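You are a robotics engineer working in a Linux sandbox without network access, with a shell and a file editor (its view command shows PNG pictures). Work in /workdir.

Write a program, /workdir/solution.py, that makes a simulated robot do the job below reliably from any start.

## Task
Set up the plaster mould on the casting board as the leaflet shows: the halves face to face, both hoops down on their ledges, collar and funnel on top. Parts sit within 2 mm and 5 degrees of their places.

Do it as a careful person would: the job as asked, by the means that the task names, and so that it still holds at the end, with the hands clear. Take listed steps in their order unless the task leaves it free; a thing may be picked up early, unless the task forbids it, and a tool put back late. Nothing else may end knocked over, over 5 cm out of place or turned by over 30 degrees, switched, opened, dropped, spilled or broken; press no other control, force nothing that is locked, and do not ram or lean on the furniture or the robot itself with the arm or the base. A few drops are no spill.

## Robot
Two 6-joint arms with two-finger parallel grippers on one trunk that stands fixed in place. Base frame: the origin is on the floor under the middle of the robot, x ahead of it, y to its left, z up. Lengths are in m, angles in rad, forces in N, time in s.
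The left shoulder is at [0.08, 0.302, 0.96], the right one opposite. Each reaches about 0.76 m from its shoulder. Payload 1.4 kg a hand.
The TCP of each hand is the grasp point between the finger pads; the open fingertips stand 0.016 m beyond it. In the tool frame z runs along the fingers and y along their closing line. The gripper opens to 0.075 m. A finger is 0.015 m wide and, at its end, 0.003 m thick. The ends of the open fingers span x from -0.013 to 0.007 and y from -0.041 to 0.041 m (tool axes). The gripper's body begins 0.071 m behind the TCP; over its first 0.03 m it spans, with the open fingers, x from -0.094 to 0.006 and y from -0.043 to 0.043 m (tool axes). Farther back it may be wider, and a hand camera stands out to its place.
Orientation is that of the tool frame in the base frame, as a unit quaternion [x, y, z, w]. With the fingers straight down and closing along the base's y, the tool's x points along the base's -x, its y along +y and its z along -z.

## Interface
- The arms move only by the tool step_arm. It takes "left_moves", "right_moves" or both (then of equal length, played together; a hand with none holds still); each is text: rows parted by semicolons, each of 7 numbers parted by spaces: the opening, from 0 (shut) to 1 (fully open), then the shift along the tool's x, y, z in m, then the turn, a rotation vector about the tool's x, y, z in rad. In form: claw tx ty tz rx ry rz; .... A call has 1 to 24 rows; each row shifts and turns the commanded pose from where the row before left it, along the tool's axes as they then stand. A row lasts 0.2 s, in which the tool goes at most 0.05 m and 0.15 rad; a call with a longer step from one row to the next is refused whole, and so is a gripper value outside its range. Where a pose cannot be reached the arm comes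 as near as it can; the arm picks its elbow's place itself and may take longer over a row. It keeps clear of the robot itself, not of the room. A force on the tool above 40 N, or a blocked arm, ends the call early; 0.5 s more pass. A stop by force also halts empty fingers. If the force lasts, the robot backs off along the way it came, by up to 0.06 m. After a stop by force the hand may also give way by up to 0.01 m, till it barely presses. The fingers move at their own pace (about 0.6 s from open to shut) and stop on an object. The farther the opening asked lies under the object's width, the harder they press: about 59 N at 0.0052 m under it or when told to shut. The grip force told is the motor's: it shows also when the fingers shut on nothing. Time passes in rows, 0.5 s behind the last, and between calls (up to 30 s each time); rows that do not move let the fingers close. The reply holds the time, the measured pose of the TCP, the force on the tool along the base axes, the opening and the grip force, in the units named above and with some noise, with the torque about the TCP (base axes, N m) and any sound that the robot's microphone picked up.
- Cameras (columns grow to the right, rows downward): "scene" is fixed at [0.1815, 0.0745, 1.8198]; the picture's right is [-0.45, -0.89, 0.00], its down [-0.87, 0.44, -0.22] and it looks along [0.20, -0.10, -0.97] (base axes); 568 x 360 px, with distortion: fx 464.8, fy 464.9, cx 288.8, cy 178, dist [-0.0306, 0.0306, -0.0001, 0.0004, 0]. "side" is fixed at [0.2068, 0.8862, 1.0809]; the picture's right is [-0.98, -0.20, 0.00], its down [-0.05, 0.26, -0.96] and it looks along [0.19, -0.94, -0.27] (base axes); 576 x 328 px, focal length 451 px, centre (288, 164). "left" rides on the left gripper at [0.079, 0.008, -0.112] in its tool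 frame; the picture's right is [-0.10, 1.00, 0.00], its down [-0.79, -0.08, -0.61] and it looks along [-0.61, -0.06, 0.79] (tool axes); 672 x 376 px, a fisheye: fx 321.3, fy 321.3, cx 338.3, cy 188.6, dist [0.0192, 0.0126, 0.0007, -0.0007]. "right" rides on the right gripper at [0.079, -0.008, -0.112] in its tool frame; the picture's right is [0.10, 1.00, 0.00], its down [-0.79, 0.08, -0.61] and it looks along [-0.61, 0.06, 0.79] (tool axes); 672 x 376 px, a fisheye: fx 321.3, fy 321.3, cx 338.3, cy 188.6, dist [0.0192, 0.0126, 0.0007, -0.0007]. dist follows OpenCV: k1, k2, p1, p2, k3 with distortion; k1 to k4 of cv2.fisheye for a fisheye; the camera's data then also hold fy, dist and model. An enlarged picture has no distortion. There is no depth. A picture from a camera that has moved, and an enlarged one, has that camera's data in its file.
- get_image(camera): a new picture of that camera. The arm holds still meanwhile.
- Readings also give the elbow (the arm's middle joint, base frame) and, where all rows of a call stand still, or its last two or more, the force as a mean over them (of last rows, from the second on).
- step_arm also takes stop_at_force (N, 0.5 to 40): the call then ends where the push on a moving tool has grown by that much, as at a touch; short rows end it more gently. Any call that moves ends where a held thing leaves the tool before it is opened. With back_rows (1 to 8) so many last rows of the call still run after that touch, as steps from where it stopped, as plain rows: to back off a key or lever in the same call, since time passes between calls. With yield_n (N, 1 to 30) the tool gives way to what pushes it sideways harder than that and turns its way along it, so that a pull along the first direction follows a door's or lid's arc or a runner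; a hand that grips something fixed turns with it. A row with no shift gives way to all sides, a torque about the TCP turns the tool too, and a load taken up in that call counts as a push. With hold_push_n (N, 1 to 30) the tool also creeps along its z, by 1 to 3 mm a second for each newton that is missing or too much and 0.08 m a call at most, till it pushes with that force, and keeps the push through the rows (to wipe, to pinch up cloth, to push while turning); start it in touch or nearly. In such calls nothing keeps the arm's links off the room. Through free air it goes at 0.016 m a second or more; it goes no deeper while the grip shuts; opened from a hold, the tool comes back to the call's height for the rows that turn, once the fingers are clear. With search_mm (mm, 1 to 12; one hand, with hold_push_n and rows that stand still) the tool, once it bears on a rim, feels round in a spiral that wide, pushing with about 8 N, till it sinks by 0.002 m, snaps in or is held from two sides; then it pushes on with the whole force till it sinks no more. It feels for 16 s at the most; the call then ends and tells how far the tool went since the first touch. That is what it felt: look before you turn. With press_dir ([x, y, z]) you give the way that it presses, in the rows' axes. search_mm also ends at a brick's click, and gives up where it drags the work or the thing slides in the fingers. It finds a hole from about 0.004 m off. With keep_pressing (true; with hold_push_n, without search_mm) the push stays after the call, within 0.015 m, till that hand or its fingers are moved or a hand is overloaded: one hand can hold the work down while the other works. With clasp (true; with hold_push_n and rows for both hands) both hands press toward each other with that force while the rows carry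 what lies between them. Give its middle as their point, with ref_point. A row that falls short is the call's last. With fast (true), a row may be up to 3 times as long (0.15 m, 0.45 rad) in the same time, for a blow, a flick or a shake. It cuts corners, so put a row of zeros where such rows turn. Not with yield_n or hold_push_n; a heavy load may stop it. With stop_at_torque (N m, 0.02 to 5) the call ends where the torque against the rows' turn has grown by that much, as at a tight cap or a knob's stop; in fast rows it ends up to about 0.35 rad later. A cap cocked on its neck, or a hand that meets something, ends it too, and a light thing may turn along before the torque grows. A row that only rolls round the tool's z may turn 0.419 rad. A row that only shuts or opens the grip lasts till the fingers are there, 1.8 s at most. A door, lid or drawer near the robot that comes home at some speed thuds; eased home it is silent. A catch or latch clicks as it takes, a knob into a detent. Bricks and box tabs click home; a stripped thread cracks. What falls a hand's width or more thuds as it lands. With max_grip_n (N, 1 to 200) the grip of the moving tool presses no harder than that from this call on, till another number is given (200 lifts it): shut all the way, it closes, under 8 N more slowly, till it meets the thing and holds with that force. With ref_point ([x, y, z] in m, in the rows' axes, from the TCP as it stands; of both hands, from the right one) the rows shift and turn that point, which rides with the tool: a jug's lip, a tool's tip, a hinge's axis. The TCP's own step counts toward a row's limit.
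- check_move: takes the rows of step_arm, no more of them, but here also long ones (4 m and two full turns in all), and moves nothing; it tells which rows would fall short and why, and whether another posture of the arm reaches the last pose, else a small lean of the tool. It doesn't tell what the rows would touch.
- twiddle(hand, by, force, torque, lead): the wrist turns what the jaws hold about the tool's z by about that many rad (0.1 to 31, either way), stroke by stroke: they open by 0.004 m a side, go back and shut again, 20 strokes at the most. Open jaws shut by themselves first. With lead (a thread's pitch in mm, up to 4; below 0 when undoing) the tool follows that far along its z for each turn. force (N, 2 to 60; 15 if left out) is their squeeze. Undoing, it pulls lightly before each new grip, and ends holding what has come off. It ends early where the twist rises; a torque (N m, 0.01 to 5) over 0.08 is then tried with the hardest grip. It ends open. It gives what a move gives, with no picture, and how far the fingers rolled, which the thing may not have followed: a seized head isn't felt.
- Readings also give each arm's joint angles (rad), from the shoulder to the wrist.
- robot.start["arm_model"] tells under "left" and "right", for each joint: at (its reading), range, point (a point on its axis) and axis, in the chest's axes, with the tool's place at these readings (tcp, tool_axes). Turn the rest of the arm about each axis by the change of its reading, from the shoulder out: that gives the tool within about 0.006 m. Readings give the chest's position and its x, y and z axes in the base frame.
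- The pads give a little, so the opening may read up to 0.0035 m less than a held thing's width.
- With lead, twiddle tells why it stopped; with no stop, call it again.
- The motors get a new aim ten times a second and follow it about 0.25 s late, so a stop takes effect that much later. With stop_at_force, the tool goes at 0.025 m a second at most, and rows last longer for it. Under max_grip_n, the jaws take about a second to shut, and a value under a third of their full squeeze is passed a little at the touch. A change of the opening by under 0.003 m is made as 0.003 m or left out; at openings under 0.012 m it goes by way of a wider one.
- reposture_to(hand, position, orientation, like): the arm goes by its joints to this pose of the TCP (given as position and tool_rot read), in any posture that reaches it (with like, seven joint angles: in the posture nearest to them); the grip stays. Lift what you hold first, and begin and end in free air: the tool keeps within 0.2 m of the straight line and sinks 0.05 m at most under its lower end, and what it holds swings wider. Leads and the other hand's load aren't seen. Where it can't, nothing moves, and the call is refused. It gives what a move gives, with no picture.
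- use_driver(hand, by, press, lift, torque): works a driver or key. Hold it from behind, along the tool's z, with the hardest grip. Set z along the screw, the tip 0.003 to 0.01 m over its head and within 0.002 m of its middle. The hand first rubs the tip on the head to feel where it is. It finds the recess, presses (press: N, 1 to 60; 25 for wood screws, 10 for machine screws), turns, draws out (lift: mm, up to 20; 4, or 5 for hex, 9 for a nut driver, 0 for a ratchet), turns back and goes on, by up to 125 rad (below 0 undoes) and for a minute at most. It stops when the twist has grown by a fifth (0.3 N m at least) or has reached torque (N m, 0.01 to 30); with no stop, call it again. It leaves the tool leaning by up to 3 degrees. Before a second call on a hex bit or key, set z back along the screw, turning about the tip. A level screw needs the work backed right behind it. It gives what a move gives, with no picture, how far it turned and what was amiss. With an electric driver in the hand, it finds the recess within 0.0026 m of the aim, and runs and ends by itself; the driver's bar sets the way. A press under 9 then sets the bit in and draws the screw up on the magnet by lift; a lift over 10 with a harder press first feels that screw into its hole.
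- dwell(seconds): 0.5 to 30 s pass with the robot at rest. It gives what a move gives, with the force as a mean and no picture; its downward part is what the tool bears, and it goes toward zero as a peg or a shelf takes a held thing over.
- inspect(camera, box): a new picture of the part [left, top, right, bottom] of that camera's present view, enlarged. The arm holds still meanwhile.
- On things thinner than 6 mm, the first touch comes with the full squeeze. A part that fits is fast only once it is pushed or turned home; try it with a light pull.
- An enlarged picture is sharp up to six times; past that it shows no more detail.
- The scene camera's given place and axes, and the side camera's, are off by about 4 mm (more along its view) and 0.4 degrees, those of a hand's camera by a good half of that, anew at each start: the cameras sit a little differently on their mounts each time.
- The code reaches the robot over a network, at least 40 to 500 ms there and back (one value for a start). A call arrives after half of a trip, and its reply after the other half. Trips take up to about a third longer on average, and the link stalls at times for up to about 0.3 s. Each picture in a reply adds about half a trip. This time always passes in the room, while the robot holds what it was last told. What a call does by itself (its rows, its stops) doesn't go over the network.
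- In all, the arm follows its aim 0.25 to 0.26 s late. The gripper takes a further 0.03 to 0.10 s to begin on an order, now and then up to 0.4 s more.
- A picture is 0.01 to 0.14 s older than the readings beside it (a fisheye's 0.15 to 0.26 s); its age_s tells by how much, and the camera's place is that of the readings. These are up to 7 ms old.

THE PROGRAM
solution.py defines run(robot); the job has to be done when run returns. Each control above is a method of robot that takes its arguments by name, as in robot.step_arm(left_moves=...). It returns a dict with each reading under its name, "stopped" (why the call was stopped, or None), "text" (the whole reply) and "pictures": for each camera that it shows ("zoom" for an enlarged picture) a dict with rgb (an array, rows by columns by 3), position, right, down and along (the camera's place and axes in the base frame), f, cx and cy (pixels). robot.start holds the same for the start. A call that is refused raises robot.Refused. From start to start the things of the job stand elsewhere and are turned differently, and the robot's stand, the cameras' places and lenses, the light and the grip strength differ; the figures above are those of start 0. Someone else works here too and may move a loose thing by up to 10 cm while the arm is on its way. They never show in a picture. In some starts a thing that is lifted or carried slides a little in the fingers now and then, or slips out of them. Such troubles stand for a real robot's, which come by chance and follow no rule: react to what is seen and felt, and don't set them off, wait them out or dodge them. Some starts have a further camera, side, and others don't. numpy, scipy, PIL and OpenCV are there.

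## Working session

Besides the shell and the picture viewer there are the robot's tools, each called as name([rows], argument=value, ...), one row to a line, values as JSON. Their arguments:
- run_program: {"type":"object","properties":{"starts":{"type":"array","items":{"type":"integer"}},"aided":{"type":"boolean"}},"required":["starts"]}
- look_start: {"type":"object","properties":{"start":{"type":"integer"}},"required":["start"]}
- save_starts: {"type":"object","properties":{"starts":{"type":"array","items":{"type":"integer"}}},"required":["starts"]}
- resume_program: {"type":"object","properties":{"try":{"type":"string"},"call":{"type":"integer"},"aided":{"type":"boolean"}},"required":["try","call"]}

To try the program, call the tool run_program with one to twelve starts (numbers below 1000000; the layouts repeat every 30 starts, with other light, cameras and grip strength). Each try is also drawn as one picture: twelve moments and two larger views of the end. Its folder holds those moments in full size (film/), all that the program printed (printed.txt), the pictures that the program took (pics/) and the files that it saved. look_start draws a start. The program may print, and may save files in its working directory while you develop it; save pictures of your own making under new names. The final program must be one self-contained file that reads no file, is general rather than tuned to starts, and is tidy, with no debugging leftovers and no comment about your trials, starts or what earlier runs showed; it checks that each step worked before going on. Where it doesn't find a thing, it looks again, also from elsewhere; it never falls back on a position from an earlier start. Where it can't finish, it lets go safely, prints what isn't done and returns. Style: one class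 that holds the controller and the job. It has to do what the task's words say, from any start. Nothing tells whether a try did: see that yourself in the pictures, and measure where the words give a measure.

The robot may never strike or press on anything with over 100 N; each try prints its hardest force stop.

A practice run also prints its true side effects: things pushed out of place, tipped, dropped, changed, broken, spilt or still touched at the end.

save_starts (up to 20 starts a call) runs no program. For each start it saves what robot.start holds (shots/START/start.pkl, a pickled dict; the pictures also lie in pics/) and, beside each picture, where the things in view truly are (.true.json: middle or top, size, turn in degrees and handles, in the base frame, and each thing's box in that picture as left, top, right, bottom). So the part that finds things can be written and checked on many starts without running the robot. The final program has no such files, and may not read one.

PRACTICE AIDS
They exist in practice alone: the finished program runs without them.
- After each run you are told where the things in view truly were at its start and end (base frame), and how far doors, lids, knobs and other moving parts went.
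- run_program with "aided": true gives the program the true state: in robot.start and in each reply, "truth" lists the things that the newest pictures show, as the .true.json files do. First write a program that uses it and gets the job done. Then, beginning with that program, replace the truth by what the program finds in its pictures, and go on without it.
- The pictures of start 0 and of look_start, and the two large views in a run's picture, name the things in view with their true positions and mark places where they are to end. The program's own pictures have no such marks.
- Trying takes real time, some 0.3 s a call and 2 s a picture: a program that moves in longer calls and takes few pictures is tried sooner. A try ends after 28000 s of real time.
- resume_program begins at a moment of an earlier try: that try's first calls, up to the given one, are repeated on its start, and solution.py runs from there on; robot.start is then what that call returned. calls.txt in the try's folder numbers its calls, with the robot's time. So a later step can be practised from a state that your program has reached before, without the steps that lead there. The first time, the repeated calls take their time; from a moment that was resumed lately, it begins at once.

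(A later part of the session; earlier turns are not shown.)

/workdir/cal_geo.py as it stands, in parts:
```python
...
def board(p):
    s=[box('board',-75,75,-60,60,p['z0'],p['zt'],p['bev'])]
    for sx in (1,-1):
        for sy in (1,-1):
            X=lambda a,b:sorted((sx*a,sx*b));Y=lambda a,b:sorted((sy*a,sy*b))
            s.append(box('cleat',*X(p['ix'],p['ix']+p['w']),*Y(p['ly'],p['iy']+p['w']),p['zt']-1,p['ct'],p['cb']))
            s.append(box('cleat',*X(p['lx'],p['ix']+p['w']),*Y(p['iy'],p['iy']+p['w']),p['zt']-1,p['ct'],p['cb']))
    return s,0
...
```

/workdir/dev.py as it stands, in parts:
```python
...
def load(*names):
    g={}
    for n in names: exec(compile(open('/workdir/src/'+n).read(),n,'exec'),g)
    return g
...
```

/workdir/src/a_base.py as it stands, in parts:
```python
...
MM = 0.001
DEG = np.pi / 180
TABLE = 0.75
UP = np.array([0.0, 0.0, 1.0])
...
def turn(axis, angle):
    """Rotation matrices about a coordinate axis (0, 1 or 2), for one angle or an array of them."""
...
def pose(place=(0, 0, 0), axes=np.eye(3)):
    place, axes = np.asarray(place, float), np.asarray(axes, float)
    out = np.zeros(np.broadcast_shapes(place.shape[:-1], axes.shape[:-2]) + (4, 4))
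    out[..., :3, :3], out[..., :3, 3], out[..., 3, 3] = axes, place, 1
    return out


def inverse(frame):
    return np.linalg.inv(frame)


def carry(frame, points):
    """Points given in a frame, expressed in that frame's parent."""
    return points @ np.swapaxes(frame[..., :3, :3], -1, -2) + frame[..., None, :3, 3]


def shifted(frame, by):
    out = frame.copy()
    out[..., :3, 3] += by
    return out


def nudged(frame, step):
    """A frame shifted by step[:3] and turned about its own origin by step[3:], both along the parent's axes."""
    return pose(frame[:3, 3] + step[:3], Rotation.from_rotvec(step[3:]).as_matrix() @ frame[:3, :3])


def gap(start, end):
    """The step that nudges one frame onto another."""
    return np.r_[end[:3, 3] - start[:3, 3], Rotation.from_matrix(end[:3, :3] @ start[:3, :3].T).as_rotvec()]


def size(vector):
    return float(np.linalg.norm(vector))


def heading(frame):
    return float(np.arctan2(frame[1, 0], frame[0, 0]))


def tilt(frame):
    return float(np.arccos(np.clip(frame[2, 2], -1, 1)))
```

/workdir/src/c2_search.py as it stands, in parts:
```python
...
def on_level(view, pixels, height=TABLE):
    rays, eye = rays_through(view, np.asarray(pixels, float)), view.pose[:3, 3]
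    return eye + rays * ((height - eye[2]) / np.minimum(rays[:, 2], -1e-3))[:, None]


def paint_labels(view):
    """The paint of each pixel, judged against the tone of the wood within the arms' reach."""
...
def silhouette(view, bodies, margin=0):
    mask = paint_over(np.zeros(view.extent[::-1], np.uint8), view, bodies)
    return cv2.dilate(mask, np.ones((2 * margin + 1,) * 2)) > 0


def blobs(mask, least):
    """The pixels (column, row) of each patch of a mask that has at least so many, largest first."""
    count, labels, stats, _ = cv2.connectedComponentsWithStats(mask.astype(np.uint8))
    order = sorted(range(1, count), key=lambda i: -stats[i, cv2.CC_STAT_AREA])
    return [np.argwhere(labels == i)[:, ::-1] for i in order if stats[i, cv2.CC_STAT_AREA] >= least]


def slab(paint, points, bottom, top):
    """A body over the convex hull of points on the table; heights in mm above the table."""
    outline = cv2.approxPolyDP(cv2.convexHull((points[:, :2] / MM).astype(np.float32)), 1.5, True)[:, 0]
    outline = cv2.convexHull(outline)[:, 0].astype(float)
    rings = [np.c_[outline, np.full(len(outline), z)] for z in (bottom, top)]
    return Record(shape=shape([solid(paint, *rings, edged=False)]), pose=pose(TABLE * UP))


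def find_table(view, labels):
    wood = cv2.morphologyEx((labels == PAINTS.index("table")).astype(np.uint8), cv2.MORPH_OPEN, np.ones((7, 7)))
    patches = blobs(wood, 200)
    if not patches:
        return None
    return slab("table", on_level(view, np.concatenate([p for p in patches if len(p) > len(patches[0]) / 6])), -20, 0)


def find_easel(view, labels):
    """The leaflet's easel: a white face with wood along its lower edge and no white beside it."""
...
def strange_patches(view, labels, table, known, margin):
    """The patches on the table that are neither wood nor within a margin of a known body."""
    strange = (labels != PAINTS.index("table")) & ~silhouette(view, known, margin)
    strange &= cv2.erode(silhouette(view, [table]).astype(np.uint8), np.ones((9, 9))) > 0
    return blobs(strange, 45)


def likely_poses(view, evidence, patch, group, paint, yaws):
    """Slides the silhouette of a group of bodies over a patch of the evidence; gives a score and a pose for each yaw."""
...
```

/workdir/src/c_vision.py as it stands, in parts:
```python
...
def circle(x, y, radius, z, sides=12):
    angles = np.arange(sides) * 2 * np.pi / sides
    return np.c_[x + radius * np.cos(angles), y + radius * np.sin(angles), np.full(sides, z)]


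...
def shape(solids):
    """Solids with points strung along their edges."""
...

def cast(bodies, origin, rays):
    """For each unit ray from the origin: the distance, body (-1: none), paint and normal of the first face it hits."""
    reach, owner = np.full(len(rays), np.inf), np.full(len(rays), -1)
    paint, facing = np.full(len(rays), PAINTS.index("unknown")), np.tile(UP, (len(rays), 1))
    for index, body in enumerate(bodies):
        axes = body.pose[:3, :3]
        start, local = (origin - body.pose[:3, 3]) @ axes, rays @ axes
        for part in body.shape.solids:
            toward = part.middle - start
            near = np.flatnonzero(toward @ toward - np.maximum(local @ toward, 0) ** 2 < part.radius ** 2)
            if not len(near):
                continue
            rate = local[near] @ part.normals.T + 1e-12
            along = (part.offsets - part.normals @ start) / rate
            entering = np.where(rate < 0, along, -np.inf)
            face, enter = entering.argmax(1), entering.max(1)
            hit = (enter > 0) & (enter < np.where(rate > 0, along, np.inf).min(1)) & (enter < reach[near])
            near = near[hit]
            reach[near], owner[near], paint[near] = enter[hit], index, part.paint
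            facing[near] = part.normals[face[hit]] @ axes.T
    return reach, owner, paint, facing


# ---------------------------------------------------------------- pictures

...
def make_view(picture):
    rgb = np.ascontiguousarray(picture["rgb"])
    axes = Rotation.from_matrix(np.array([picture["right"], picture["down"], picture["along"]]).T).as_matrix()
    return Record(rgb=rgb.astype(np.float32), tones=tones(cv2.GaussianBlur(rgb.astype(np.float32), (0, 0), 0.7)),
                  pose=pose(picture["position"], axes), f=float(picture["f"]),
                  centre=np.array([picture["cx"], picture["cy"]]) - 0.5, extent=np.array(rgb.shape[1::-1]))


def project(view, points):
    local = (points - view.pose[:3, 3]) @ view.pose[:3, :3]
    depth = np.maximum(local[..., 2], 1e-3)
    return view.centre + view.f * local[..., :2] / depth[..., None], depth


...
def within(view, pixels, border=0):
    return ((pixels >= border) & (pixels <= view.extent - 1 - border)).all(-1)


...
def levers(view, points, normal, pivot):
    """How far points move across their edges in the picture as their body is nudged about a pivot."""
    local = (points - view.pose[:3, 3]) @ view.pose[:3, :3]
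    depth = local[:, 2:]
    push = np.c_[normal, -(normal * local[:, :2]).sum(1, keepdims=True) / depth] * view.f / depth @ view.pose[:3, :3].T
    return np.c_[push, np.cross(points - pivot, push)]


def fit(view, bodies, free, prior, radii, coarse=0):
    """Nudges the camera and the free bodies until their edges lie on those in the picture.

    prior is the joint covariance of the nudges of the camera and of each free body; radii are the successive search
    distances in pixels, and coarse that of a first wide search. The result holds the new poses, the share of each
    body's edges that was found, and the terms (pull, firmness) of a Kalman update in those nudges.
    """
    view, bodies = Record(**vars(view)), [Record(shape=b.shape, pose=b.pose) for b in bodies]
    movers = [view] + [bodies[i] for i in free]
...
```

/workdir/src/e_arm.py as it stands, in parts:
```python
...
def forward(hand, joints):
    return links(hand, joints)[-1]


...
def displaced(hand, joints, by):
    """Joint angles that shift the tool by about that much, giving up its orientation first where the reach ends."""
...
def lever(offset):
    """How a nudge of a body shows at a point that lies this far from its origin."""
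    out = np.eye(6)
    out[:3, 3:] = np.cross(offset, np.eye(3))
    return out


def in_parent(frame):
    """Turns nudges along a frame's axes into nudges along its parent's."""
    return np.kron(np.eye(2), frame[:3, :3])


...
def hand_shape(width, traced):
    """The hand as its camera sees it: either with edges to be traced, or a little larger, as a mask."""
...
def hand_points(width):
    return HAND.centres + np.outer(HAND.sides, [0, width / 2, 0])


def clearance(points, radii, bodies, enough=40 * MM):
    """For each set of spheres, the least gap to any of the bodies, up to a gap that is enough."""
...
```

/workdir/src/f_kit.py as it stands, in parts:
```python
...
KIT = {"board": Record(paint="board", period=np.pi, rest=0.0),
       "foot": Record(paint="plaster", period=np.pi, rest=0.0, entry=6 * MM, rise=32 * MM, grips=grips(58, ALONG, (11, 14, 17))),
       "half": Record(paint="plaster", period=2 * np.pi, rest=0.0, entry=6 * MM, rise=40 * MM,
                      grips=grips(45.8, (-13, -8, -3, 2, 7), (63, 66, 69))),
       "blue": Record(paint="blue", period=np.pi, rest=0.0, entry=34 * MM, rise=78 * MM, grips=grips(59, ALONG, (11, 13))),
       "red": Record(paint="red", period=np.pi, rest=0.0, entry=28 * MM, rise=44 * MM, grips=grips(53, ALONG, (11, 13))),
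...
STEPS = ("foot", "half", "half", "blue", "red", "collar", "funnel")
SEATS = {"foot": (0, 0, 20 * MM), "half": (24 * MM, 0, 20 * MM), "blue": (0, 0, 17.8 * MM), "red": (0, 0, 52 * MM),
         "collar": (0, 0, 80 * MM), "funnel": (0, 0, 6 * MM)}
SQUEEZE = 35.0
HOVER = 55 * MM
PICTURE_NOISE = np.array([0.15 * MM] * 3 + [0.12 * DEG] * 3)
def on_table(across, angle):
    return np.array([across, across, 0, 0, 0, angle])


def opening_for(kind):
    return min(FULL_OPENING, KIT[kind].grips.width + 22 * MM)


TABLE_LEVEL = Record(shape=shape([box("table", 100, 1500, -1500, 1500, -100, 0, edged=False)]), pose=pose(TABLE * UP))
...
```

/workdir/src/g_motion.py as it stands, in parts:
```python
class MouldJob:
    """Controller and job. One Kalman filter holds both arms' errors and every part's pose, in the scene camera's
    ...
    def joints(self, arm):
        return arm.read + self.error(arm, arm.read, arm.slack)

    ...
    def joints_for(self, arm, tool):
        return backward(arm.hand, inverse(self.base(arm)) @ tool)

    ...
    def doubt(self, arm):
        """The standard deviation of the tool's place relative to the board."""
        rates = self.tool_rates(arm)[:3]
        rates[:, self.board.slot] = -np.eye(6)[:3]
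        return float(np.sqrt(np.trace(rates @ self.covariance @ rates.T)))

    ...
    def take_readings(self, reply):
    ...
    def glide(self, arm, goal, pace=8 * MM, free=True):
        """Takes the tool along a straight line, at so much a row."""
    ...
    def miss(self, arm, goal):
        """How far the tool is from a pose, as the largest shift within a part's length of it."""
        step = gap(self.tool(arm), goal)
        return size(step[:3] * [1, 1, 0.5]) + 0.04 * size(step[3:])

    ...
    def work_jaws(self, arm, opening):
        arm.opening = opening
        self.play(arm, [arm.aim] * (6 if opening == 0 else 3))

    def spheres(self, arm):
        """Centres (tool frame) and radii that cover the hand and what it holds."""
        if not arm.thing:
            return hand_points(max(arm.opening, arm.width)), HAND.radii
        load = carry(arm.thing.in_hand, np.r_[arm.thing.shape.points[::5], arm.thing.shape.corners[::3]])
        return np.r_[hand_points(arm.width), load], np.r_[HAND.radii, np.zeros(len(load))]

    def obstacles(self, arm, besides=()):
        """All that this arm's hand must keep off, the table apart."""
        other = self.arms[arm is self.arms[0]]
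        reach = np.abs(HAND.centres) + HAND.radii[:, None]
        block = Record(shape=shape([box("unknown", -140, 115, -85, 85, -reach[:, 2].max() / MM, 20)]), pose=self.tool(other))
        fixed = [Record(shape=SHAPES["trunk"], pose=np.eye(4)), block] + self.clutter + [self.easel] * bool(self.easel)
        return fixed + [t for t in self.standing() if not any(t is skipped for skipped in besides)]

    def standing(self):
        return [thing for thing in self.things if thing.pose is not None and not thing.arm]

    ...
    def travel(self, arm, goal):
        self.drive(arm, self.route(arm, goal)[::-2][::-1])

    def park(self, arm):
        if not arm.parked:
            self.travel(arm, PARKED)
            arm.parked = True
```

```bash
cd /workdir && cat > src/h_sight.py <<'E'

    # ------------------------------------------------------------ seeing

    def picture(self, camera, region):
        self.take_readings(self.robot.inspect(camera=camera, box=[int(edge) for edge in region]))
        return make_view(self.reply["pictures"]["zoom"])

    def eye(self, arm):
        return self.tool(arm) @ nudged(arm.mount, arm.model[MOUNT])

    def scenery(self):
        return [self.table] + [self.easel] * bool(self.easel)

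    def forget(self, thing, spread):
        """Cuts a part loose in the filter and gives it a fresh uncertainty."""
        self.covariance[thing.slot] = self.covariance[:, thing.slot] = 0
        self.covariance[thing.slot, thing.slot] = np.diag(spread ** 2)

    def loosen(self, things, spread):
        """Allows for these parts having moved as one."""
        motion = np.zeros((len(self.covariance), 6))
        for thing in things:
            motion[thing.slot] = lever(thing.pose[:3, 3] - things[0].pose[:3, 3]) * spread
        self.covariance += motion @ motion.T

    def stack(self):
        return [self.board] + [thing for thing in self.things if thing.placed]

    def match(self, view, arm, subjects, hand):
        """Fits some parts, or the fingers, in a hand camera's picture, with the filter's uncertainty as the prior."""
        tool, tool_rates = self.tool(arm), self.tool_rates(arm)
        view.pose = self.eye(arm)
        eye_rates = lever(view.pose[:3, 3] - tool[:3, 3]) @ tool_rates
        eye_rates[:, arm.slot][:, MOUNT] = in_parent(tool)
        bodies, rates, free = [Record(shape=hand, pose=tool)], [eye_rates, tool_rates], [0]
        for thing in subjects + [t for t in self.things if t.pose is not None and not any(t is s for s in subjects)]:
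            traced = len(bodies) <= len(subjects)
            if traced or thing.arm is arm:
                free.append(len(bodies))
                rates.append(lever(thing.pose[:3, 3] - tool[:3, 3]) @ tool_rates * (thing.arm is arm))
                rates[-1][:, thing.slot] = in_parent(tool) if thing.arm is arm else np.eye(6)
            bodies.append(Record(shape=thing.shape if traced else untraced(thing.shape), pose=thing.pose))
        rates = np.concatenate(rates)
        prior = rates @ self.covariance @ rates.T + np.diag(np.r_[np.zeros(6), np.tile(PICTURE_NOISE, len(free))] ** 2)
        radius = 3 * pixel_spread(view, bodies[:len(subjects) + 1], prior)
        result = fit(view, bodies + self.scenery(), free, prior, (9, 5, 3) if radius > 6 else (6, 3),
                     coarse=int(min(radius, 90)) * (radius > 9))
        result.rates = rates
        return result

    def absorb(self, result):
        gain = self.covariance @ result.rates.T
        step = gain @ result.pull
        self.covariance -= gain @ result.firmness @ gain.T
        self.covariance = (self.covariance + self.covariance.T) / 2
        for arm in self.arms:
            arm.model += step[arm.slot]
        for thing in self.things:
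            if thing.arm:
                thing.in_hand = nudged(thing.in_hand, step[thing.slot])
                thing.pose = self.tool(thing.arm) @ thing.in_hand
            elif thing.pose is not None:
                thing.pose = nudged(thing.pose, step[thing.slot])

    def measure(self, view, arm, subjects):
        """Feeds the filter with those of the parts that show where they should; notes on each how well it showed."""
        mask = hand_shape(arm.width, False)
        for thing in subjects:
            thing.count, thing.support = 0, 0.0
        while subjects:
            result = self.match(view, arm, subjects, mask)
            for thing, count, support in zip(subjects, result.counts[1:], result.supports[1:]):
                thing.count, thing.support = count, support
            shown = [thing for thing in subjects if thing.count >= 15]
            if not shown:
                return
            worst = min(shown, key=lambda thing: thing.support)
            if worst.support >= 0.45:
                return self.absorb(result)
            subjects = [thing for thing in shown if thing is not worst and thing.support >= min(0.45, worst.support + 0.1)]

    def look(self, arm):
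        """Takes a picture with a hand's camera and measures the hand, what it holds and what stands in view."""
        view = self.picture(arm.hand, HAND_VIEW)
        if arm.mount is None:
            arm.mount = inverse(forward(arm.hand, arm.read)) @ view.pose
        if arm.thing:
            self.measure(view, arm, [arm.thing])
        elif self.covariance.diagonal()[arm.slot][MOUNT].max() > (0.5 * MM) ** 2:
            result = self.match(view, arm, [], hand_shape(arm.width, True))
            if result.supports[0] > 0.55:
                self.absorb(result)
        for thing in self.standing():
            self.loosen([thing], on_table(0.1 * MM, 0.08 * DEG))
        self.measure(view, arm, self.standing())
        view.pose = self.eye(arm)
        return view

    def fit_group(self, view, group, frame, others):
        """Fits bodies that keep their places within one frame, which lies roughly as given on the table."""
        bodies = [Record(shape=body.shape, pose=frame @ body.pose) for body in group]
        motion = np.concatenate([np.zeros((6, 6))] + [lever(b.pose[:3, 3] - frame[:3, 3]) * on_table(5 * MM, 8 * DEG) for b in bodies])
        noise = np.r_[0, 0, 0.006 * (view.pose[2, 3] - TABLE), np.zeros(3), np.tile(PICTURE_NOISE, len(group))]
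        result = fit(view, bodies + others, list(range(len(bodies))), motion @ motion.T + np.diag(noise ** 2), (12, 7, 4, 3))
        middle = carry(result.poses[0], group[0].shape.middle[None])[0]
        pixel = project(Record(**{**vars(view), "pose": result.eye}), middle)[0]
        placed = shifted(result.poses[0], on_level(view, [pixel], middle[2])[0] - middle) @ inverse(group[0].pose)
        return Record(frame=levelled(placed, frame[2, 3]), support=result.supports[0], count=result.counts[0],
                      quality=result.supports[0] + 0.4 * result.creases[0], whole=within(view, pixel, 20))

    def group_of(self, thing):
        """The bodies that go with a part that is sought, in its frame on the table."""
        own = Record(shape=thing.shape, pose=pose(KIT[thing.kind].rest * UP), thing=thing)
        riders = self.stack()[1:] if thing is self.board else []
        return [own] + [Record(shape=rider.shape, pose=rider.on_board, thing=rider) for rider in riders]

    def lost(self):
        return [thing for thing in self.things if thing.pose is None and not thing.placed]

    def lose(self, thing):
        for rider in self.stack()[1:] if thing is self.board and thing.pose is not None else []:
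            rider.on_board, rider.pose = inverse(thing.pose) @ rider.pose, None
        thing.pose = None

    def search(self, view, in_the_way=()):
        """Looks all over a picture for the parts that are lost."""
        labels = paint_labels(view)
        for paints in SEARCH_ORDER:
            while True:
                sought = {thing.kind: thing for thing in self.lost() if KIT[thing.kind].paint == paints[0]}
                known = self.scenery()[1:] + [t for t in self.things if t.pose is not None] + list(in_the_way)
                hidden = silhouette(view, known, 2) | ~silhouette(view, [self.table])
                mask = np.isin(labels, [PAINTS.index(paint) for paint in paints]) & ~hidden
                evidence, guesses = np.where(hidden, 0.4, mask).astype(np.float32), []
                for patch in blobs(cv2.morphologyEx(mask.astype(np.uint8), cv2.MORPH_CLOSE, np.ones((5, 5))), 400)[:3]:
                    for thing in sought.values():
                        group, yaws = self.group_of(thing), np.arange(0, KIT[thing.kind].period - DEG, 7.5 * DEG)
                        found = likely_poses(view, evidence, patch, group, group[0].shape.solids[0].paint, yaws)
                        guesses += [(score, frame, group) for score, frame in peaks(found)]
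                guesses = sorted((guess for guess in guesses if guess[0] > 0.4), key=lambda guess: -guess[0])
                fits = [(self.fit_group(view, group, frame, known + [self.table]), group) for _, frame, group in guesses[:10]]
                fits = [(f, group) for f, group in fits if f.support > 0.62 and f.count > 30 and f.whole]
                if not fits:
                    break
                best, group = max(fits, key=lambda pair: pair[0].quality)
                self.adopt(group, best.frame)
                if group[0].thing.kind == "funnel":
                    self.find_holder(view, best.frame, known + [group[0].thing, self.table])

    def adopt(self, group, frame):
        for body in group:
            body.thing.pose = frame @ body.pose
            self.forget(body.thing, on_table(0.4 * MM, 0.3 * DEG))
        self.loosen([body.thing for body in group], on_table(2 * MM, 1.2 * DEG))

    def find_holder(self, view, under, others):
        if self.holder.pose is None:
            group = self.group_of(self.holder)
            fits = [self.fit_group(view, group, under @ pose(axes=turn(2, yaw)), others) for yaw in np.arange(6) * 15 * DEG]
            best = max(fits, key=lambda f: f.quality)
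            if best.support > 0.4:
                self.adopt(group, best.frame)

    def survey(self):
        """With the arms out of the way, finds everything anew through the scene camera: an overview, then close-ups."""
        for arm in self.arms:
            self.park(arm)
        whole = self.robot.start["pictures"]["scene"]
        extent = np.array(whole["rgb"].shape[1::-1])
        overview = self.picture("scene", [0, 0, *extent])
        labels = paint_labels(overview)
        self.table, self.easel = find_table(overview, labels), find_easel(overview, labels)
        if self.table is None:
            raise RuntimeError("the table isn't in view")
        for thing in self.things:
            if not thing.arm and not thing.placed:
                self.lose(thing)
        patches = strange_patches(overview, labels, self.table, self.scenery()[1:], 4)
        for patch in sorted(patches, key=lambda p: size(on_level(overview, [p.mean(0)])[0, :2] - WORK_MIDDLE)):
            covered = silhouette(overview, self.standing(), 4)[patch[:, 1], patch[:, 0]]
            spot = on_level(overview, [patch.mean(0)])[0]
            if not self.lost() or (~covered).sum() < 45 or size(spot[:2] - WORK_MIDDLE) > 0.55:
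                continue
            corners = (np.array([patch.min(0), patch.max(0)]) - overview.centre) * whole["f"] / overview.f + [whole["cx"], whole["cy"]]
            half = np.maximum(np.ptp(corners, axis=0) / 2 + 14, 31)
            self.search(self.picture("scene", np.clip([corners.mean(0) - half, corners.mean(0) + half], 0, extent).ravel()))
        patches = strange_patches(overview, labels, self.table, self.scenery()[1:] + self.standing(), 10)
        self.clutter = [slab("unknown", on_level(overview, patch), 0, CLUTTER_HEIGHT) for patch in patches]

    def sight(self, arm, thing):
        """Looks, and makes sure that a part is where it is thought to be or else finds it again in the picture."""
        view = self.look(arm)
        if thing.count >= 15 and thing.support >= 0.45:
            return view
        self.lose(thing)
        self.search(view, [Record(shape=hand_shape(arm.width, False), pose=self.tool(arm))])
        raise RuntimeError(f"the {thing.kind} isn't where it was")
E
cat >> src/c2_search.py <<'E'


def peaks(found):
    """Those of a round of scored yaws that beat their neighbours."""
    scores = np.array([score for score, _ in found])
    return [found[i] for i in range(len(found)) if scores[i] >= np.take(scores, range(i - 3, i + 4), mode="wrap").max()]
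E
python3 - <<'E'
s=open('/workdir/src/c_vision.py').read()
s=s.replace('''def cast(''','''def untraced(form):
    return Record(**{**vars(form), "points": form.points[:0], "tangents": form.tangents[:0]})


def cast(''')
s=s.replace('''def fit(view''','''def pixel_spread(view, bodies, prior):
    """The largest standard deviation, in pixels, of the place of any edge in view, given the prior of a fit."""
    spread = 0.0
    for slot, body in enumerate(bodies, 1):
        points = carry(body.pose, body.shape.points[::20])
        pixels, depth = project(view, points)
        points = points[within(view, pixels) & (depth > 0.03)]
        own = np.r_[:6, 6 * slot:6 * slot + 6]
        for axis in np.eye(2) if len(points) else ():
            normal = np.tile(axis, (len(points), 1))
            rows = np.c_[-levers(view, points, normal, view.pose[:3, 3]), levers(view, points, normal, body.pose[:3, 3])]
            spread = max(spread, np.sqrt(((rows @ prior[np.ix_(own, own)]) * rows).sum(1).mean()))
    return spread


def fit(view''')
open('/workdir/src/c_vision.py','w').write(s)
s=open('/workdir/src/a_base.py').read()
s+='''

def levelled(frame, height):
    return pose([*frame[:2, 3], height], turn(2, heading(frame)))
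'''
open('/workdir/src/a_base.py','w').write(s)
s=open('/workdir/src/f_kit.py').read()
s=s.replace('''SQUEEZE =''','''SEARCH_ORDER = (("board",), ("yellow",), ("blue",), ("red",), ("plaster", "unknown"), ("holder", "board"))
WORK_MIDDLE = np.array([0.43, 0.07])
HAND_VIEW = (150, 0, 526, 376)
SQUEEZE =''')
open('/workdir/src/f_kit.py','w').write(s)
E
cat > src/i_plan.py <<'E'

    # ------------------------------------------------------------ planning

    def placed(self, kind):
        return [thing.pose for thing in self.things if thing.placed and thing.kind == kind]

    def seats(self, kind):
        """The poses in which a part may sit on what is set up so far."""
        if kind == "foot":
            support = self.board.pose
        elif kind in ("half", "funnel"):
            support, = self.placed("foot" if kind == "half" else "collar")
        else:
            first, second = self.placed("half")
            support = nudged(first, gap(first, second @ pose(axes=turn(2, np.pi))) / 2)
        count = 24 if kind == "funnel" else 2
        return support @ pose(axes=turn(2, np.arange(count) * 2 * np.pi / count)) @ pose(SEATS[kind])

    def reach_costs(self, arm, tools, rise):
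        """How awkward it is to hold the tool at these poses and above them; infinite where it can't be done."""
        margin = np.min([self.margin(arm, self.joints_for(arm, shifted(tools, height * UP))) for height in (0, rise)], axis=0)
        margin -= min(2 * self.doubt(arm), 0.03)
        lean = np.arcsin(-tools[..., 2, 0])
        return np.where(margin > 0.03, (0.07 / np.maximum(margin, 0.03)) ** 2 + ((lean - 10 * DEG) / (30 * DEG)) ** 2, np.inf)

    def hold_costs(self, arm, thing, rests, frames, rise, extra=0.0, beside=()):
        """For each resting pose of a part and each grip: the cost of taking or leaving it so, from and to straight above."""
        tools, bodies = rests[:, None] @ frames, self.obstacles(arm, [thing])
        costs = self.reach_costs(arm, tools, rise) + extra
        chosen = np.argsort(costs, axis=None)[:min(np.isfinite(costs).sum(), 250)]
        rest, grip = np.unravel_index(chosen, costs.shape)
        out = np.full(costs.shape, np.inf)
        if not len(chosen):
            return out
        heights, width = np.outer(np.linspace(0, rise, 4), UP), KIT[thing.kind].grips.width
        sweep = pose(heights) @ tools[rest, grip][:, None]
        opened, shut = (carry(sweep, hand_points(w)) for w in (opening_for(thing.kind), width))
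        near = [body for body in bodies if any(body is part for part in self.stack())] + list(beside) + [TABLE_LEVEL]
        far = [body for body in bodies if not any(body is part for part in near)]
        itself = [Record(shape=thing.shape, pose=np.eye(4))]
        own = np.minimum(clearance(carry(pose(heights) @ frames[grip][:, None], hand_points(opening_for(thing.kind))), HAND.radii, itself).min(1),
                         clearance(carry(frames[grip], hand_points(width + 5 * MM)), HAND.radii, itself))
        tight = np.minimum(*(clearance(points, HAND.radii, near, 5 * MM).min(1) for points in (opened, shut)))
        loose = clearance(opened, HAND.radii, far, 25 * MM).min(1)
        crowding = (8 * MM / np.maximum(loose, MM)) ** 2 + (1.5 * MM / np.maximum(tight, MM)) ** 2
        out[rest, grip] = np.where((own > 2.4 * MM) & (tight > 1.5 * MM) & (loose > 3 * MM), costs[rest, grip] + crowding, np.inf)
        return out

    def seat_costs(self, arm, thing, frames, extra=0.0):
        """For each seat of a part and each grip, the cost of setting it there; a first half must leave room for the second."""
        kit, seats = KIT[thing.kind], self.seats(thing.kind)
        costs = self.hold_costs(arm, thing, seats, frames, kit.rise, extra)
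        for i, seat in enumerate(seats if thing.kind == "half" else ()):
            if any(size(gap(seat, taken)[:3]) < 20 * MM for taken in self.placed("half")):
                costs[i] = np.inf
            elif not self.placed("half"):
                first = [Record(shape=thing.shape, pose=seat)]
                costs[i] += min([30] + [self.hold_costs(a, thing, seats[[1 - i]], kit.grips.frames, kit.rise, beside=first).min()
                                        for a in self.arms])
        return costs

    def free_spots(self, thing):
        """Poses on the table with room all round for a part."""
        places = np.mgrid[0.2:0.6:0.025, -0.45:0.55:0.025, TABLE:TABLE + 1].reshape(3, -1).T
        on_top = clearance(places[:, None] + circle(0, 0, 0.065, -0.01, 8), 0, [self.table], 1)
        rim = clearance((places[:, None] + circle(0, 0, 0.065, -0.01, 8))[..., None, :], 0, [self.table], 1).max(1)
        yaws = np.arange(0, KIT[thing.kind].period - DEG, 15 * DEG)
        spots = pose(places[(rim < 0) & (on_top < 0), None], turn(2, yaws)).reshape(-1, 4, 4)
        bodies = [t for t in self.standing() if t is not thing] + self.scenery()[1:] + self.clutter
        outline = thing.shape.points[thing.shape.points[:, 2] < 22 * MM][::12]
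        return spots[clearance(carry(spots, outline), 0, bodies) > 22 * MM]

    def plan_relay(self, thing, takes):
        """A place on the table to leave a part so that it can be taken from there to its seat.

        takes lists the ways to get it there: an arm, grips and what each grip has cost so far.
        """
        grips, spots = KIT[thing.kind].grips, self.free_spots(thing)
        gives = [(arm, grips.frames, self.seat_costs(arm, thing, grips.frames, grips.costs).min(0)) for arm in self.arms]

        def rough(arm, frames, costs):
            usable = np.argsort(costs)[:np.isfinite(costs).sum()]
            usable = usable[::len(usable) // 30 + 1]
            return (self.reach_costs(arm, spots[:, None] @ frames[usable], HOVER) + costs[usable]).min(1, initial=np.inf)

        def exact(spot, ways):
            options = [(arm, frames, self.hold_costs(arm, thing, spot[None], frames, HOVER, costs)[0]) for arm, frames, costs in ways]
            arm, frames, costs = min(options, key=lambda option: option[2].min())
            return Record(arm=arm, thing=thing, grip=frames[costs.argmin()], cost=costs.min(), spot=spot)

        way = 4 * np.linalg.norm(spots[:, :3, 3] - thing.pose[:3, 3], axis=1)
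        totals = way + sum(np.min([rough(*option) for option in ways], axis=0) for ways in (takes, gives))
        plans = []
        for i in np.argsort(totals)[:min(np.isfinite(totals).sum(), 300):3]:
            plan = exact(spots[i], takes)
            plan.cost += way[i] + exact(spots[i], gives).cost
            plans += [plan] * int(np.isfinite(plan.cost))
            if len(plans) == 5:
                break
        return min(plans, key=lambda plan: plan.cost, default=None)

    def plan_pick(self, kind):
        """Which part of a kind to take, with which arm and how: straight to its seat if possible, else by way of the table."""
        grips, plans = KIT[kind].grips, []
        for thing in [t for t in self.things if t.kind == kind and not t.placed and t.pose is not None]:
            takes = [(arm, grips.frames, self.hold_costs(arm, thing, thing.pose[None], grips.frames, HOVER, grips.costs)[0])
                     for arm in self.arms]
            for arm, _, taking in takes:
                costs = self.seat_costs(arm, thing, grips.frames, taking).min(0)
                plans.append(Record(arm=arm, thing=thing, grip=grips.frames[costs.argmin()], cost=costs.min(), spot=None))
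            if min(plan.cost for plan in plans) > RELAY_COST and kind != "funnel":
                relay = self.plan_relay(thing, takes)
                if relay:
                    relay.cost += RELAY_COST
                    plans.append(relay)
        best = min(plans, key=lambda plan: plan.cost)
        if not np.isfinite(best.cost):
            raise RuntimeError(f"no arm can bring the {kind} to its seat")
        return best
E
sed -i 's/^SQUEEZE =/RELAY_COST = 8.0\nSQUEEZE =/' src/f_kit.py
cat > src/j_job.py <<'E'

    # ------------------------------------------------------------ the job

    def approach(self, arm, target, subject):
        """Goes to a pose that depends on what is seen, by way of a look from higher up while the arm is little known."""
        centres, radii = self.spheres(arm)
        for _ in range(3):
            goal = hover = self.joints_for(arm, target())
            needed = min(2.5 * self.doubt(arm), 30 * MM)
            for height in (0.03, 0.06, 0.1):
                if clearance(carry(self.tool(arm, hover), centres), radii, self.obstacles(arm)) > needed or needed < 8 * MM:
                    break
                hover = displaced(arm.hand, goal, height * UP)
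            if self.margin(arm, goal) < 0:
                raise RuntimeError(f"the {arm.hand} arm can't reach the {subject.kind}")
            self.travel(arm, hover)
            self.sight(arm, subject)
            if hover is goal:
                break

    def pick(self, arm, thing, grip):
        self.park(self.arms[arm is self.arms[0]])
        arm.opening, width = opening_for(thing.kind), KIT[thing.kind].grips.width

        def above(height):
            return shifted(thing.pose @ grip, height * UP)

        self.approach(arm, lambda: above(HOVER), thing)
        if self.miss(arm, above(HOVER)) > 6 * MM:
            self.glide(arm, above(HOVER))
        self.glide(arm, above(22 * MM))
        self.sight(arm, thing)
        self.settle(arm, above(22 * MM), 2 * MM, 2)
        self.glide(arm, above(3 * MM), 5 * MM)
        self.settle(arm, above(MM / 2), MM, 3)
        self.sight(arm, thing)
        self.work_jaws(arm, 0.0)
        if not -4.5 * MM < arm.width - width < 2 * MM:
            raise RuntimeError(f"the fingers didn't close on the {thing.kind}")
        thing.in_hand, thing.arm, arm.thing = between_pads(inverse(self.tool(arm)) @ thing.pose, grip), arm, thing
        self.forget(thing, np.array([1.5 * MM, 0.5 * MM, 1.5 * MM, 0.8 * DEG, 2 * DEG, 0.8 * DEG]))
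        self.glide(arm, shifted(self.tool(arm), (32 * MM + KIT[thing.kind].rest) * UP), 6 * MM)
        self.look(arm)

    def let_go(self, arm, rise):
        """Opens the fingers and draws the hand up, clear of the part."""
        thing = arm.thing
        thing.arm = arm.thing = None
        self.forget(thing, np.array([1.5 * MM] * 3 + [1.5 * DEG] * 3))
        self.work_jaws(arm, opening_for(thing.kind))
        self.glide(arm, shifted(self.tool(arm), rise * UP))

    def set_down(self, arm, spot):
        thing = arm.thing

        def above(height):
            return shifted(spot, height * UP) @ inverse(thing.in_hand)

        self.travel(arm, self.joints_for(arm, above(25 * MM)))
        self.look(arm)
        self.glide(arm, above(5 * MM))
        self.settle(arm, above(MM), MM, 3)
        self.let_go(arm, HOVER)
        thing.pose = levelled(thing.pose, TABLE)
        self.forget(thing, on_table(2 * MM, 2 * DEG))
        self.sight(arm, thing)

    def place(self, arm, index):
        thing, kit = arm.thing, KIT[arm.thing.kind]
        aside = float(thing.kind == "half" and bool(self.placed("half")))

        def above(height, out=0.0):
            return self.seats(thing.kind)[index] @ pose([aside * out, 0, height]) @ inverse(thing.in_hand)

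        def look_again():
            self.loosen([thing], np.array([0.5 * MM, 0, 0.5 * MM, 0, 0.5 * DEG, 0]))
            self.sight(arm, self.board)

        self.loosen([thing], np.array([MM, 0, MM, 0, DEG, 0]))
        self.approach(arm, lambda: above(kit.rise, 15 * MM), self.board)
        self.settle(arm, above(kit.rise, 6 * MM), 1.5 * MM, 2)
        look_again()
        for _ in range(3):
            self.glide(arm, above(kit.entry + 4 * MM, 2 * MM), 5 * MM)
            self.settle(arm, above(kit.entry + 4 * MM, 2 * MM))
            look_again()
            if self.miss(arm, above(kit.entry + 4 * MM, 2 * MM)) < MM:
                break
        heights = np.linspace(kit.entry + 4 * MM, MM / 2, int(kit.entry / (6 * MM)) + 2)[1:]
        for height in heights:
            self.glide(arm, above(height, 0.15 * height), 2.5 * MM, free=False)
            self.trace("descend", arm, above(height))
        self.loosen(self.stack(), on_table(0.7 * MM, 0.5 * DEG))
        look_again()
        self.trace("down", arm, above(0))
        self.let_go(arm, kit.rise)
        self.loosen(self.stack(), on_table(0.5 * MM, 0.3 * DEG))
        self.look(arm)
        seat = self.seats(thing.kind)[index]
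        off = gap(np.eye(4), inverse(seat) @ thing.pose)
        self.trace("seated", arm, off)
        if thing.support < 0.45 or size(off[:2]) > 2 * MM or abs(off[2]) > 2 * MM or tilt(thing.pose) > 3 * DEG:
            raise RuntimeError(f"the {thing.kind} didn't go home")
        thing.pose, thing.placed = levelled(thing.pose, seat[2, 3]), True
        self.forget(thing, on_table(0.3 * MM, 0.3 * DEG))

    def advance(self, kind):
        plan = self.plan_pick(kind)
        arm, thing = plan.arm, plan.thing
        self.pick(arm, thing, plan.grip)
        if plan.spot is not None:
            return self.set_down(arm, plan.spot)
        costs = self.seat_costs(arm, thing, inverse(thing.in_hand)[None])[:, 0]
        if not np.isfinite(costs.min()):
            costs = self.seat_costs(arm, thing, plan.grip[None])[:, 0]
        self.place(arm, int(costs.argmin()))

    def trace(self, *args):
        pass

    def run(self):
        self.survey()
        while len(self.stack()) <= len(STEPS):
            self.advance(STEPS[len(self.stack()) - 1])
        for arm in self.arms:
            self.park(arm)


def run(robot):
    MouldJob(robot).run()
E
cat >> src/f_kit.py <<'E'


def between_pads(in_hand, grip):
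    """A part's pose in the hand once the pads have centred it and turned its sides flat against them."""
    closing = grip[:3, 1]
    squared = nudged(in_hand, np.r_[np.zeros(3), np.cross(in_hand[:3, :3] @ closing, [0, 1, 0])])
    return shifted(squared, [0, -carry(squared, grip[None, :3, 3])[0, 1], 0])
E
cat > src/z_debug.py <<'E'


import pickle, time, traceback
np.set_printoptions(suppress=True, linewidth=200, precision=2)
UN = np.array([MM] * 3 + [DEG] * 3)


class Debug(MouldJob):
    shots = 0
    lags = []

    def say(self, *a):
        print(f"[{self.reply['t']:6.1f}]", *a, flush=True)

    def picture(self, camera, region):
        self.shots += 1
        return super().picture(camera, region)

    def play(self, arm, aims):
        try:
            super().play(arm, aims)
        finally:
            for l in self.reply["text"].split("\n"):
                if not l.startswith(("t:", "left_", "right_", "chest", "left joints allow", "right joints allow")) and l.strip():
                    self.say("   >>", l[:200])

    def drive(self, arm, path, free=True):
        before, bias, fr = arm.read.copy(), arm.bias.copy(), arm.friction.copy()
        start = self.joints(arm)
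        super().drive(arm, path, free)
        self.lags.append(dict(hand=arm.hand, before=before, start=start, path=np.array(path), aim=arm.aim.copy(), read=arm.read.copy(), bias=bias, friction=fr,
                              free=free, held=bool(arm.thing), now=self.joints(arm), t=self.reply['t']))

    def settle(self, arm, goal, *a):
        n, m = len(self.lags), self.miss(arm, goal)
        super().settle(arm, goal, *a)
        self.say(f"  settle {m/MM:.1f} -> {self.miss(arm, goal)/MM:.1f} in {len(self.lags)-n}", gap(self.tool(arm), goal) / UN)

    def match(self, view, arm, subjects, hand):
        r = super().match(view, arm, subjects, hand)
        self.drawn.append(r.edges)
        return r

    def look(self, arm):
        self.drawn = []
        t0 = self.tool(arm)
        v = super().look(arm)
        self.say(f"  look#{self.shots} n{len(self.drawn)} tool", gap(t0, self.tool(arm)) / UN, f"doubt {self.doubt(arm)/MM:.1f}",
                 " ".join(f"{t.kind}:{t.count}/{t.support:.2f}" for t in self.things if t.pose is not None and getattr(t, 'count', 0) >= 15))
        im = np.ascontiguousarray(v.rgb[:, :, ::-1].astype(np.uint8))
        for e in self.drawn[:1] + self.drawn[1:][-1:]:
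            for u, ok, o in zip(e.pixels, e.found, e.outline):
                cv2.circle(im, tuple(np.round(u * 8).astype(int)), 9, ((0, 200, 0) if o else (255, 120, 0)) if ok else ((0, 0, 255) if o else (255, 0, 255)), -1, cv2.LINE_AA, 3)
        cv2.imwrite(f"o{self.shots:03d}.jpg", im)
        state = dict(arm=arm.hand, arms=self.arms, things=self.things, covariance=self.covariance, table=self.table, easel=self.easel, clutter=self.clutter, picture=self.reply["pictures"]["zoom"])
        if SAVE:
            pickle.dump(state, open(f"s{self.shots:03d}.pkl", "wb"))
        return v

    def survey(self):
        super().survey()
        self.say("survey", self.shots, "easel", self.easel and (self.easel.pose[:2, 3].round(3), round(heading(self.easel.pose) / DEG)), "clutter", [c.shape.middle[:2].round(2).tolist() for c in self.clutter])
        self.say("   ", "; ".join(f"{t.kind} " + ("LOST" if t.pose is None else f"{t.pose[0,3]:.3f} {t.pose[1,3]:.3f} {heading(t.pose)/DEG:.0f}") for t in self.things))

    def plan_pick(self, kind):
        t = time.time()
        p = super().plan_pick(kind)
        T = p.thing.pose @ p.grip
        self.say(f"PLAN {kind} {p.arm.hand} cost {p.cost:.1f} lean {np.arcsin(-T[2,0])/DEG:.0f} grip", p.grip[:3, 3] / MM, "spot", None if p.spot is None else (p.spot[:2, 3], round(heading(p.spot) / DEG)), f"{time.time()-t:.1f}s")
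        return p

    def pick(self, arm, thing, grip):
        super().pick(arm, thing, grip)
        self.say(f" picked width {arm.width/MM:.1f} force {self.reply[arm.hand + '_grip_force']} in-hand off", gap(inverse(grip), thing.in_hand) / UN)

    def trace(self, what, arm, value):
        if np.ndim(value) == 2:
            self.say("  ", what, gap(value, self.tool(arm)) / UN, "F", self.reply[arm.hand + "_wrist_force"])
        else:
            self.say("  ", what, value / UN)


SAVE = True


def run(robot):
    job = Debug(robot)
    try:
        job.run()
    except Exception:
        print(traceback.format_exc())
    for arm in job.arms:
        print(arm.hand, "offsets", arm.model[OFFSETS] / DEG, "base", arm.model[BASE] / UN, "mount", arm.model[MOUNT] / UN, "fr", arm.friction * 1e3, "bias", arm.bias * 1e3)
    pickle.dump(job.lags, open("lags.pkl", "wb"))
E
cat > build.py <<'E'
import sys,glob
parts=sorted(f for f in glob.glob('/workdir/src/*.py') if not f.split('/')[-1].startswith('z_'))
parts.sort(key=lambda f:f.split('/')[-1].replace('c_','c1_'))
s=''.join(open(f).read() for f in parts)
if 'final' not in sys.argv: s+=open('/workdir/src/z_debug.py').read()
compile(s,'solution.py','exec')
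open('/workdir/solution.py','w').write(s)
print(len(s.splitlines()),'lines')
E
python3 build.py
cat > t_plan.py <<'E'
import sys,pickle,time,numpy as np
from solution import *
L=pickle.load(open('layouts.pkl','rb'))
KIND={'casting board':'board','plaster mould foot':'foot','plaster mould half':'half','blue mould hoop':'blue','red mould hoop':'red','plaster mould collar':'collar','yellow funnel':'funnel','funnel holder':'holder'}
def undist(p):
    K=np.array([[p['f'],0,p['cx']-.5],[0,p['fy'],p['cy']-.5],[0,0,1]])
    q=dict(p);q.update(rgb=cv2.undistort(p['rgb'],K,np.array(p['dist'])));return q
def make(s):
    st=pickle.load(open(f'shots/{s}/start.pkl','rb'));job=MouldJob(Record(start=st))
    v=make_view(undist(st['pictures']['scene']));lab=paint_labels(v);job.table=find_table(v,lab);job.easel=find_easel(v,lab)
    for t in L[s]:
        if 'leaflet' in t['name']: job.easel=Record(shape=SHAPES['easel'],pose=pose([*t['centre'][:2],TABLE],turn(2,t['yaw']*DEG))@pose([0,-.0965,0]))
        if t['name'] in KIND:
            th=next(x for x in job.things if x.kind==KIND[t['name']] and x.pose is None);th.pose=pose([*t['centre'][:2],t['foot_top_z'][0]],turn(2,t['yaw']*DEG))
    for a in job.arms: a.read=a.aim=PARKED.copy()
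    return job
if __name__=='__main__':
  for s in map(int,sys.argv[1:]):
    job=make(s);out=[];t0=time.time()
    for kind in STEPS:
        for k in range(3):
            try: p=job.plan_pick(kind)
            except RuntimeError as e:
                th=next(x for x in job.things if x.kind==kind and not x.placed)
                tk=[round(job.hold_costs(a,th,th.pose[None],KIT[kind].grips.frames,HOVER).min(),1) for a in job.arms];gv=[round(job.seat_costs(a,th,KIT[kind].grips.frames).min(),1) for a in job.arms]
                out.append(f'**{kind} FAIL take{list(map(float,tk))} give{list(map(float,gv))}**');p=Record(thing=th,spot=None);i=len(job.placed(kind));break
            out.append(f"{kind[:3]}{'>' if p.spot is not None else ' '}{p.arm.hand[0].upper()}{p.cost:.0f}/{np.arcsin(-p.grip[2,0])/DEG:.0f}")
            if p.spot is None: i=job.seat_costs(p.arm,p.thing,p.grip[None])[:,0].argmin();break
            p.thing.pose=p.spot
        p.thing.pose=job.seats(kind)[i];p.thing.placed=True
    print(s,' '.join(out),f'{time.time()-t0:.0f}s',flush=True)
E
(python3 t_plan.py $(seq 0 14) > /tmp/p1 2>&1 & python3 t_plan.py $(seq 15 29) > /tmp/p2 2>&1; wait; cat /tmp/p1 /tmp/p2)
```

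```text
1510 lines
0 foo L1/6 hal L1/18 **half FAIL take[inf, inf] give[0.2, 1.4]** blu L1/6 red L1/6 col L1/12 fun L1/12 49s
1 **foot FAIL take[0.6, inf] give[0.2, inf]** hal L1/12 **half FAIL take[2.4, 2.4] give[0.3, inf]** blu L1/12 red L1/12 col R2/24 fun L1/24 51s
2 foo L1/6 hal L1/24 **half FAIL take[1.0, 1.4] give[0.3, 4.1]** blu L1/12 **red FAIL take[inf, inf] give[0.3, 2.0]** col L1/18 fun L1/12 35s
3 foo R1/18 hal R1/18 **half FAIL take[inf, 0.5] give[1.0, 0.2]** blu L3/36 red L3/36 col R1/12 fun R1/18 35s
4 foo R2/24 hal R3/24 hal R2/36 blu L3/36 red L3/36 col R3/30 fun L2/36 21s
5 foo R2/30 hal R3/36 **half FAIL take[inf, inf] give[inf, 0.7]** **blue FAIL take[0.3, inf] give[inf, 1.0]** **red FAIL take[1.4, inf] give[inf, 0.8]** col R3/36 fun R3/42 30s
6 **foot FAIL take[inf, inf] give[0.2, 0.5]** hal L1/18 hal L6/60 blu L1/18 red L1/18 col R3/36 fun L1/18 25s
7 foo L1/12 hal R1/12 **half FAIL take[inf, inf] give[0.3, 0.5]** blu L1/12 red L1/18 col R2/18 fun R1/18 49s
8 foo L1/12 hal L3/36 **half FAIL take[inf, 0.2] give[0.3, 1.9]** blu L1/18 **red FAIL take[inf, inf] give[0.4, 1.4]** col L2/30 fun L1/18 29s
9 foo L1/12 hal R1/12 **half FAIL take[1.4, inf] give[0.2, 0.3]** blu L1/12 red L1/12 col R1/12 fun L1/12 33s
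10 foo L1/6 hal R2/18 hal R2/24 blu R4/42 **red FAIL take[0.3, inf] give[inf, 0.4]** col R1/24 fun L1/18 35s
11 foo R1/-0 hal R1/12 hal L4/36 blu L1/12 red L1/12 col R1/12 fun R1/12 38s
12 foo L1/12 **half FAIL take[inf, 0.2] give[0.5, inf]** **half FAIL take[inf, 0.7] give[0.2, inf]** blu L1/12 red L1/12 col L2/24 fun L1/18 40s
13 foo L1/-0 **half FAIL take[inf, 0.3] give[3.2, inf]** **half FAIL take[inf, inf] give[1.7, inf]** blu L4/-24 **red FAIL take[inf, inf] give[1.8, inf]** col L5/48 fun L1/24 35s
14 foo L1/12 hal R1/18 hal R1/24 blu L1/12 red L1/12 col R1/18 fun R1/24 44s
15 foo L2/-12 hal R1/12 hal R1/12 blu R2/30 red L4/48 col R1/12 fun R1/18 31s
16 foo L1/12 hal R1/18 **half FAIL take[inf, 0.3] give[0.3, 0.5]** blu L1/12 red L1/18 col R1/18 fun R1/18 48s
17 foo L1/6 hal R1/12 hal L3/42 blu L1/6 red L1/6 col L1/6 fun L1/12 48s
18 foo L2/30 hal L4/36 hal L4/48 **blue FAIL take[1.9, inf] give[1.5, inf]** red L4/42 col L5/42 fun L2/36 21s
19 foo L1/6 hal R1/18 hal R3/42 blu L1/12 red L1/-0 col R1/12 fun L1/12 27s
20 foo L1/6 hal L1/-0 hal L1/24 blu L1/12 red L1/12 col R4/42 fun L1/12 46s
21 foo L1/12 hal L1/12 hal L6/48 blu L1/18 red L1/18 col R5/48 fun L1/18 21s
22 **foot FAIL take[0.3, 1.4] give[3.0, inf]** hal L5/42 **half FAIL take[3.1, inf] give[2.5, inf]** **blue FAIL take[0.3, inf] give[inf, inf]** **red FAIL take[1.8, inf] give[inf, inf]** **collar FAIL take[inf, 0.3] give[inf, inf]** fun L3/42 13s
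23 foo L1/12 hal R1/12 **half FAIL take[inf, 0.2] give[0.3, 0.3]** blu L1/12 red L1/18 col R1/12 fun R1/12 49s
24 foo R1/18 hal R1/12 hal R1/18 blu R1/12 red L2/30 col R1/12 fun R1/18 34s
25 foo L1/6 hal R1/-0 **half FAIL take[inf, 0.3] give[0.5, 0.2]** blu L1/12 red R1/18 col R1/6 fun R0/12 50s
26 foo L1/18 hal L1/18 **half FAIL take[inf, inf] give[0.5, 2.0]** blu L1/18 **red FAIL take[inf, inf] give[0.6, 2.1]** col L4/42 fun L1/18 31s
27 foo L1/6 hal R1/12 **half FAIL take[inf, 0.3] give[0.2, 0.2]** blu R1/12 red L1/12 col R1/12 fun R1/18 41s
28 foo R1/18 hal R2/30 **half FAIL take[inf, 0.5] give[2.4, 0.6]** blu L5/42 red R4/42 col R2/30 fun R1/24 28s
29 foo L1/6 hal R1/12 **half FAIL take[2.0, 0.3] give[0.2, 0.3]** blu L1/12 red L2/24 col R1/6 fun R1/12 60s
```

```bash
cd /workdir && wc -l src/*.py && cat > /tmp/t.py <<'E'
import sys;sys.path.insert(0,'/workdir')
from t_plan import *
job=make(1);th=job.things[2]
sp=job.free_spots(th);print(len(sp))
print(job.table.shape.low,job.table.shape.high)
import cProfile,pstats
cProfile.run('job.plan_pick("foot")' ,'/tmp/prof') if 0 else None
job=make(0);job.things[2].pose=job.seats('foot')[0];job.things[2].placed=True
cProfile.run('job.plan_pick("half")' ,'/tmp/prof');pstats.Stats('/tmp/prof').sort_stats('tottime').print_stats(6)
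E
python3 /tmp/t.py 2>&1 | tail -22
```

```text
   74 src/a_base.py
   13 src/b_paints.py
  116 src/c2_search.py
  289 src/c_vision.py
   58 src/d_shapes.py
  149 src/e_arm.py
   58 src/f_kit.py
  213 src/g_motion.py
  197 src/h_sight.py
  119 src/i_plan.py
  130 src/j_job.py
   94 src/z_debug.py
 1510 total
0
[ 0.24 -0.26 -0.02] [1.1  0.71 0.  ]
Fri Dec 25 15:57:43 2026    /tmp/prof

         154317 function calls in 4.421 seconds

   Ordered by: internal time
   List reduced from 190 to 6 due to restriction <6>

   ncalls  tottime  percall  cumtime  percall filename:lineno(function)
      105    3.029    0.029    4.031    0.038 /workdir/solution.py:686(clearance)
     1017    0.558    0.001    0.558    0.001 {method 'reduce' of 'numpy.ufunc' objects}
      533    0.395    0.001    0.395    0.001 {built-in method numpy._core._multiarray_umath.c_einsum}
      756    0.201    0.000    0.203    0.000 /workdir/solution.py:39(carry)
        4    0.020    0.005    4.010    1.002 /workdir/solution.py:1216(seat_costs)
      389    0.014    0.000    0.014    0.000 {method 'nonzero' of 'numpy.ndarray' objects}
```

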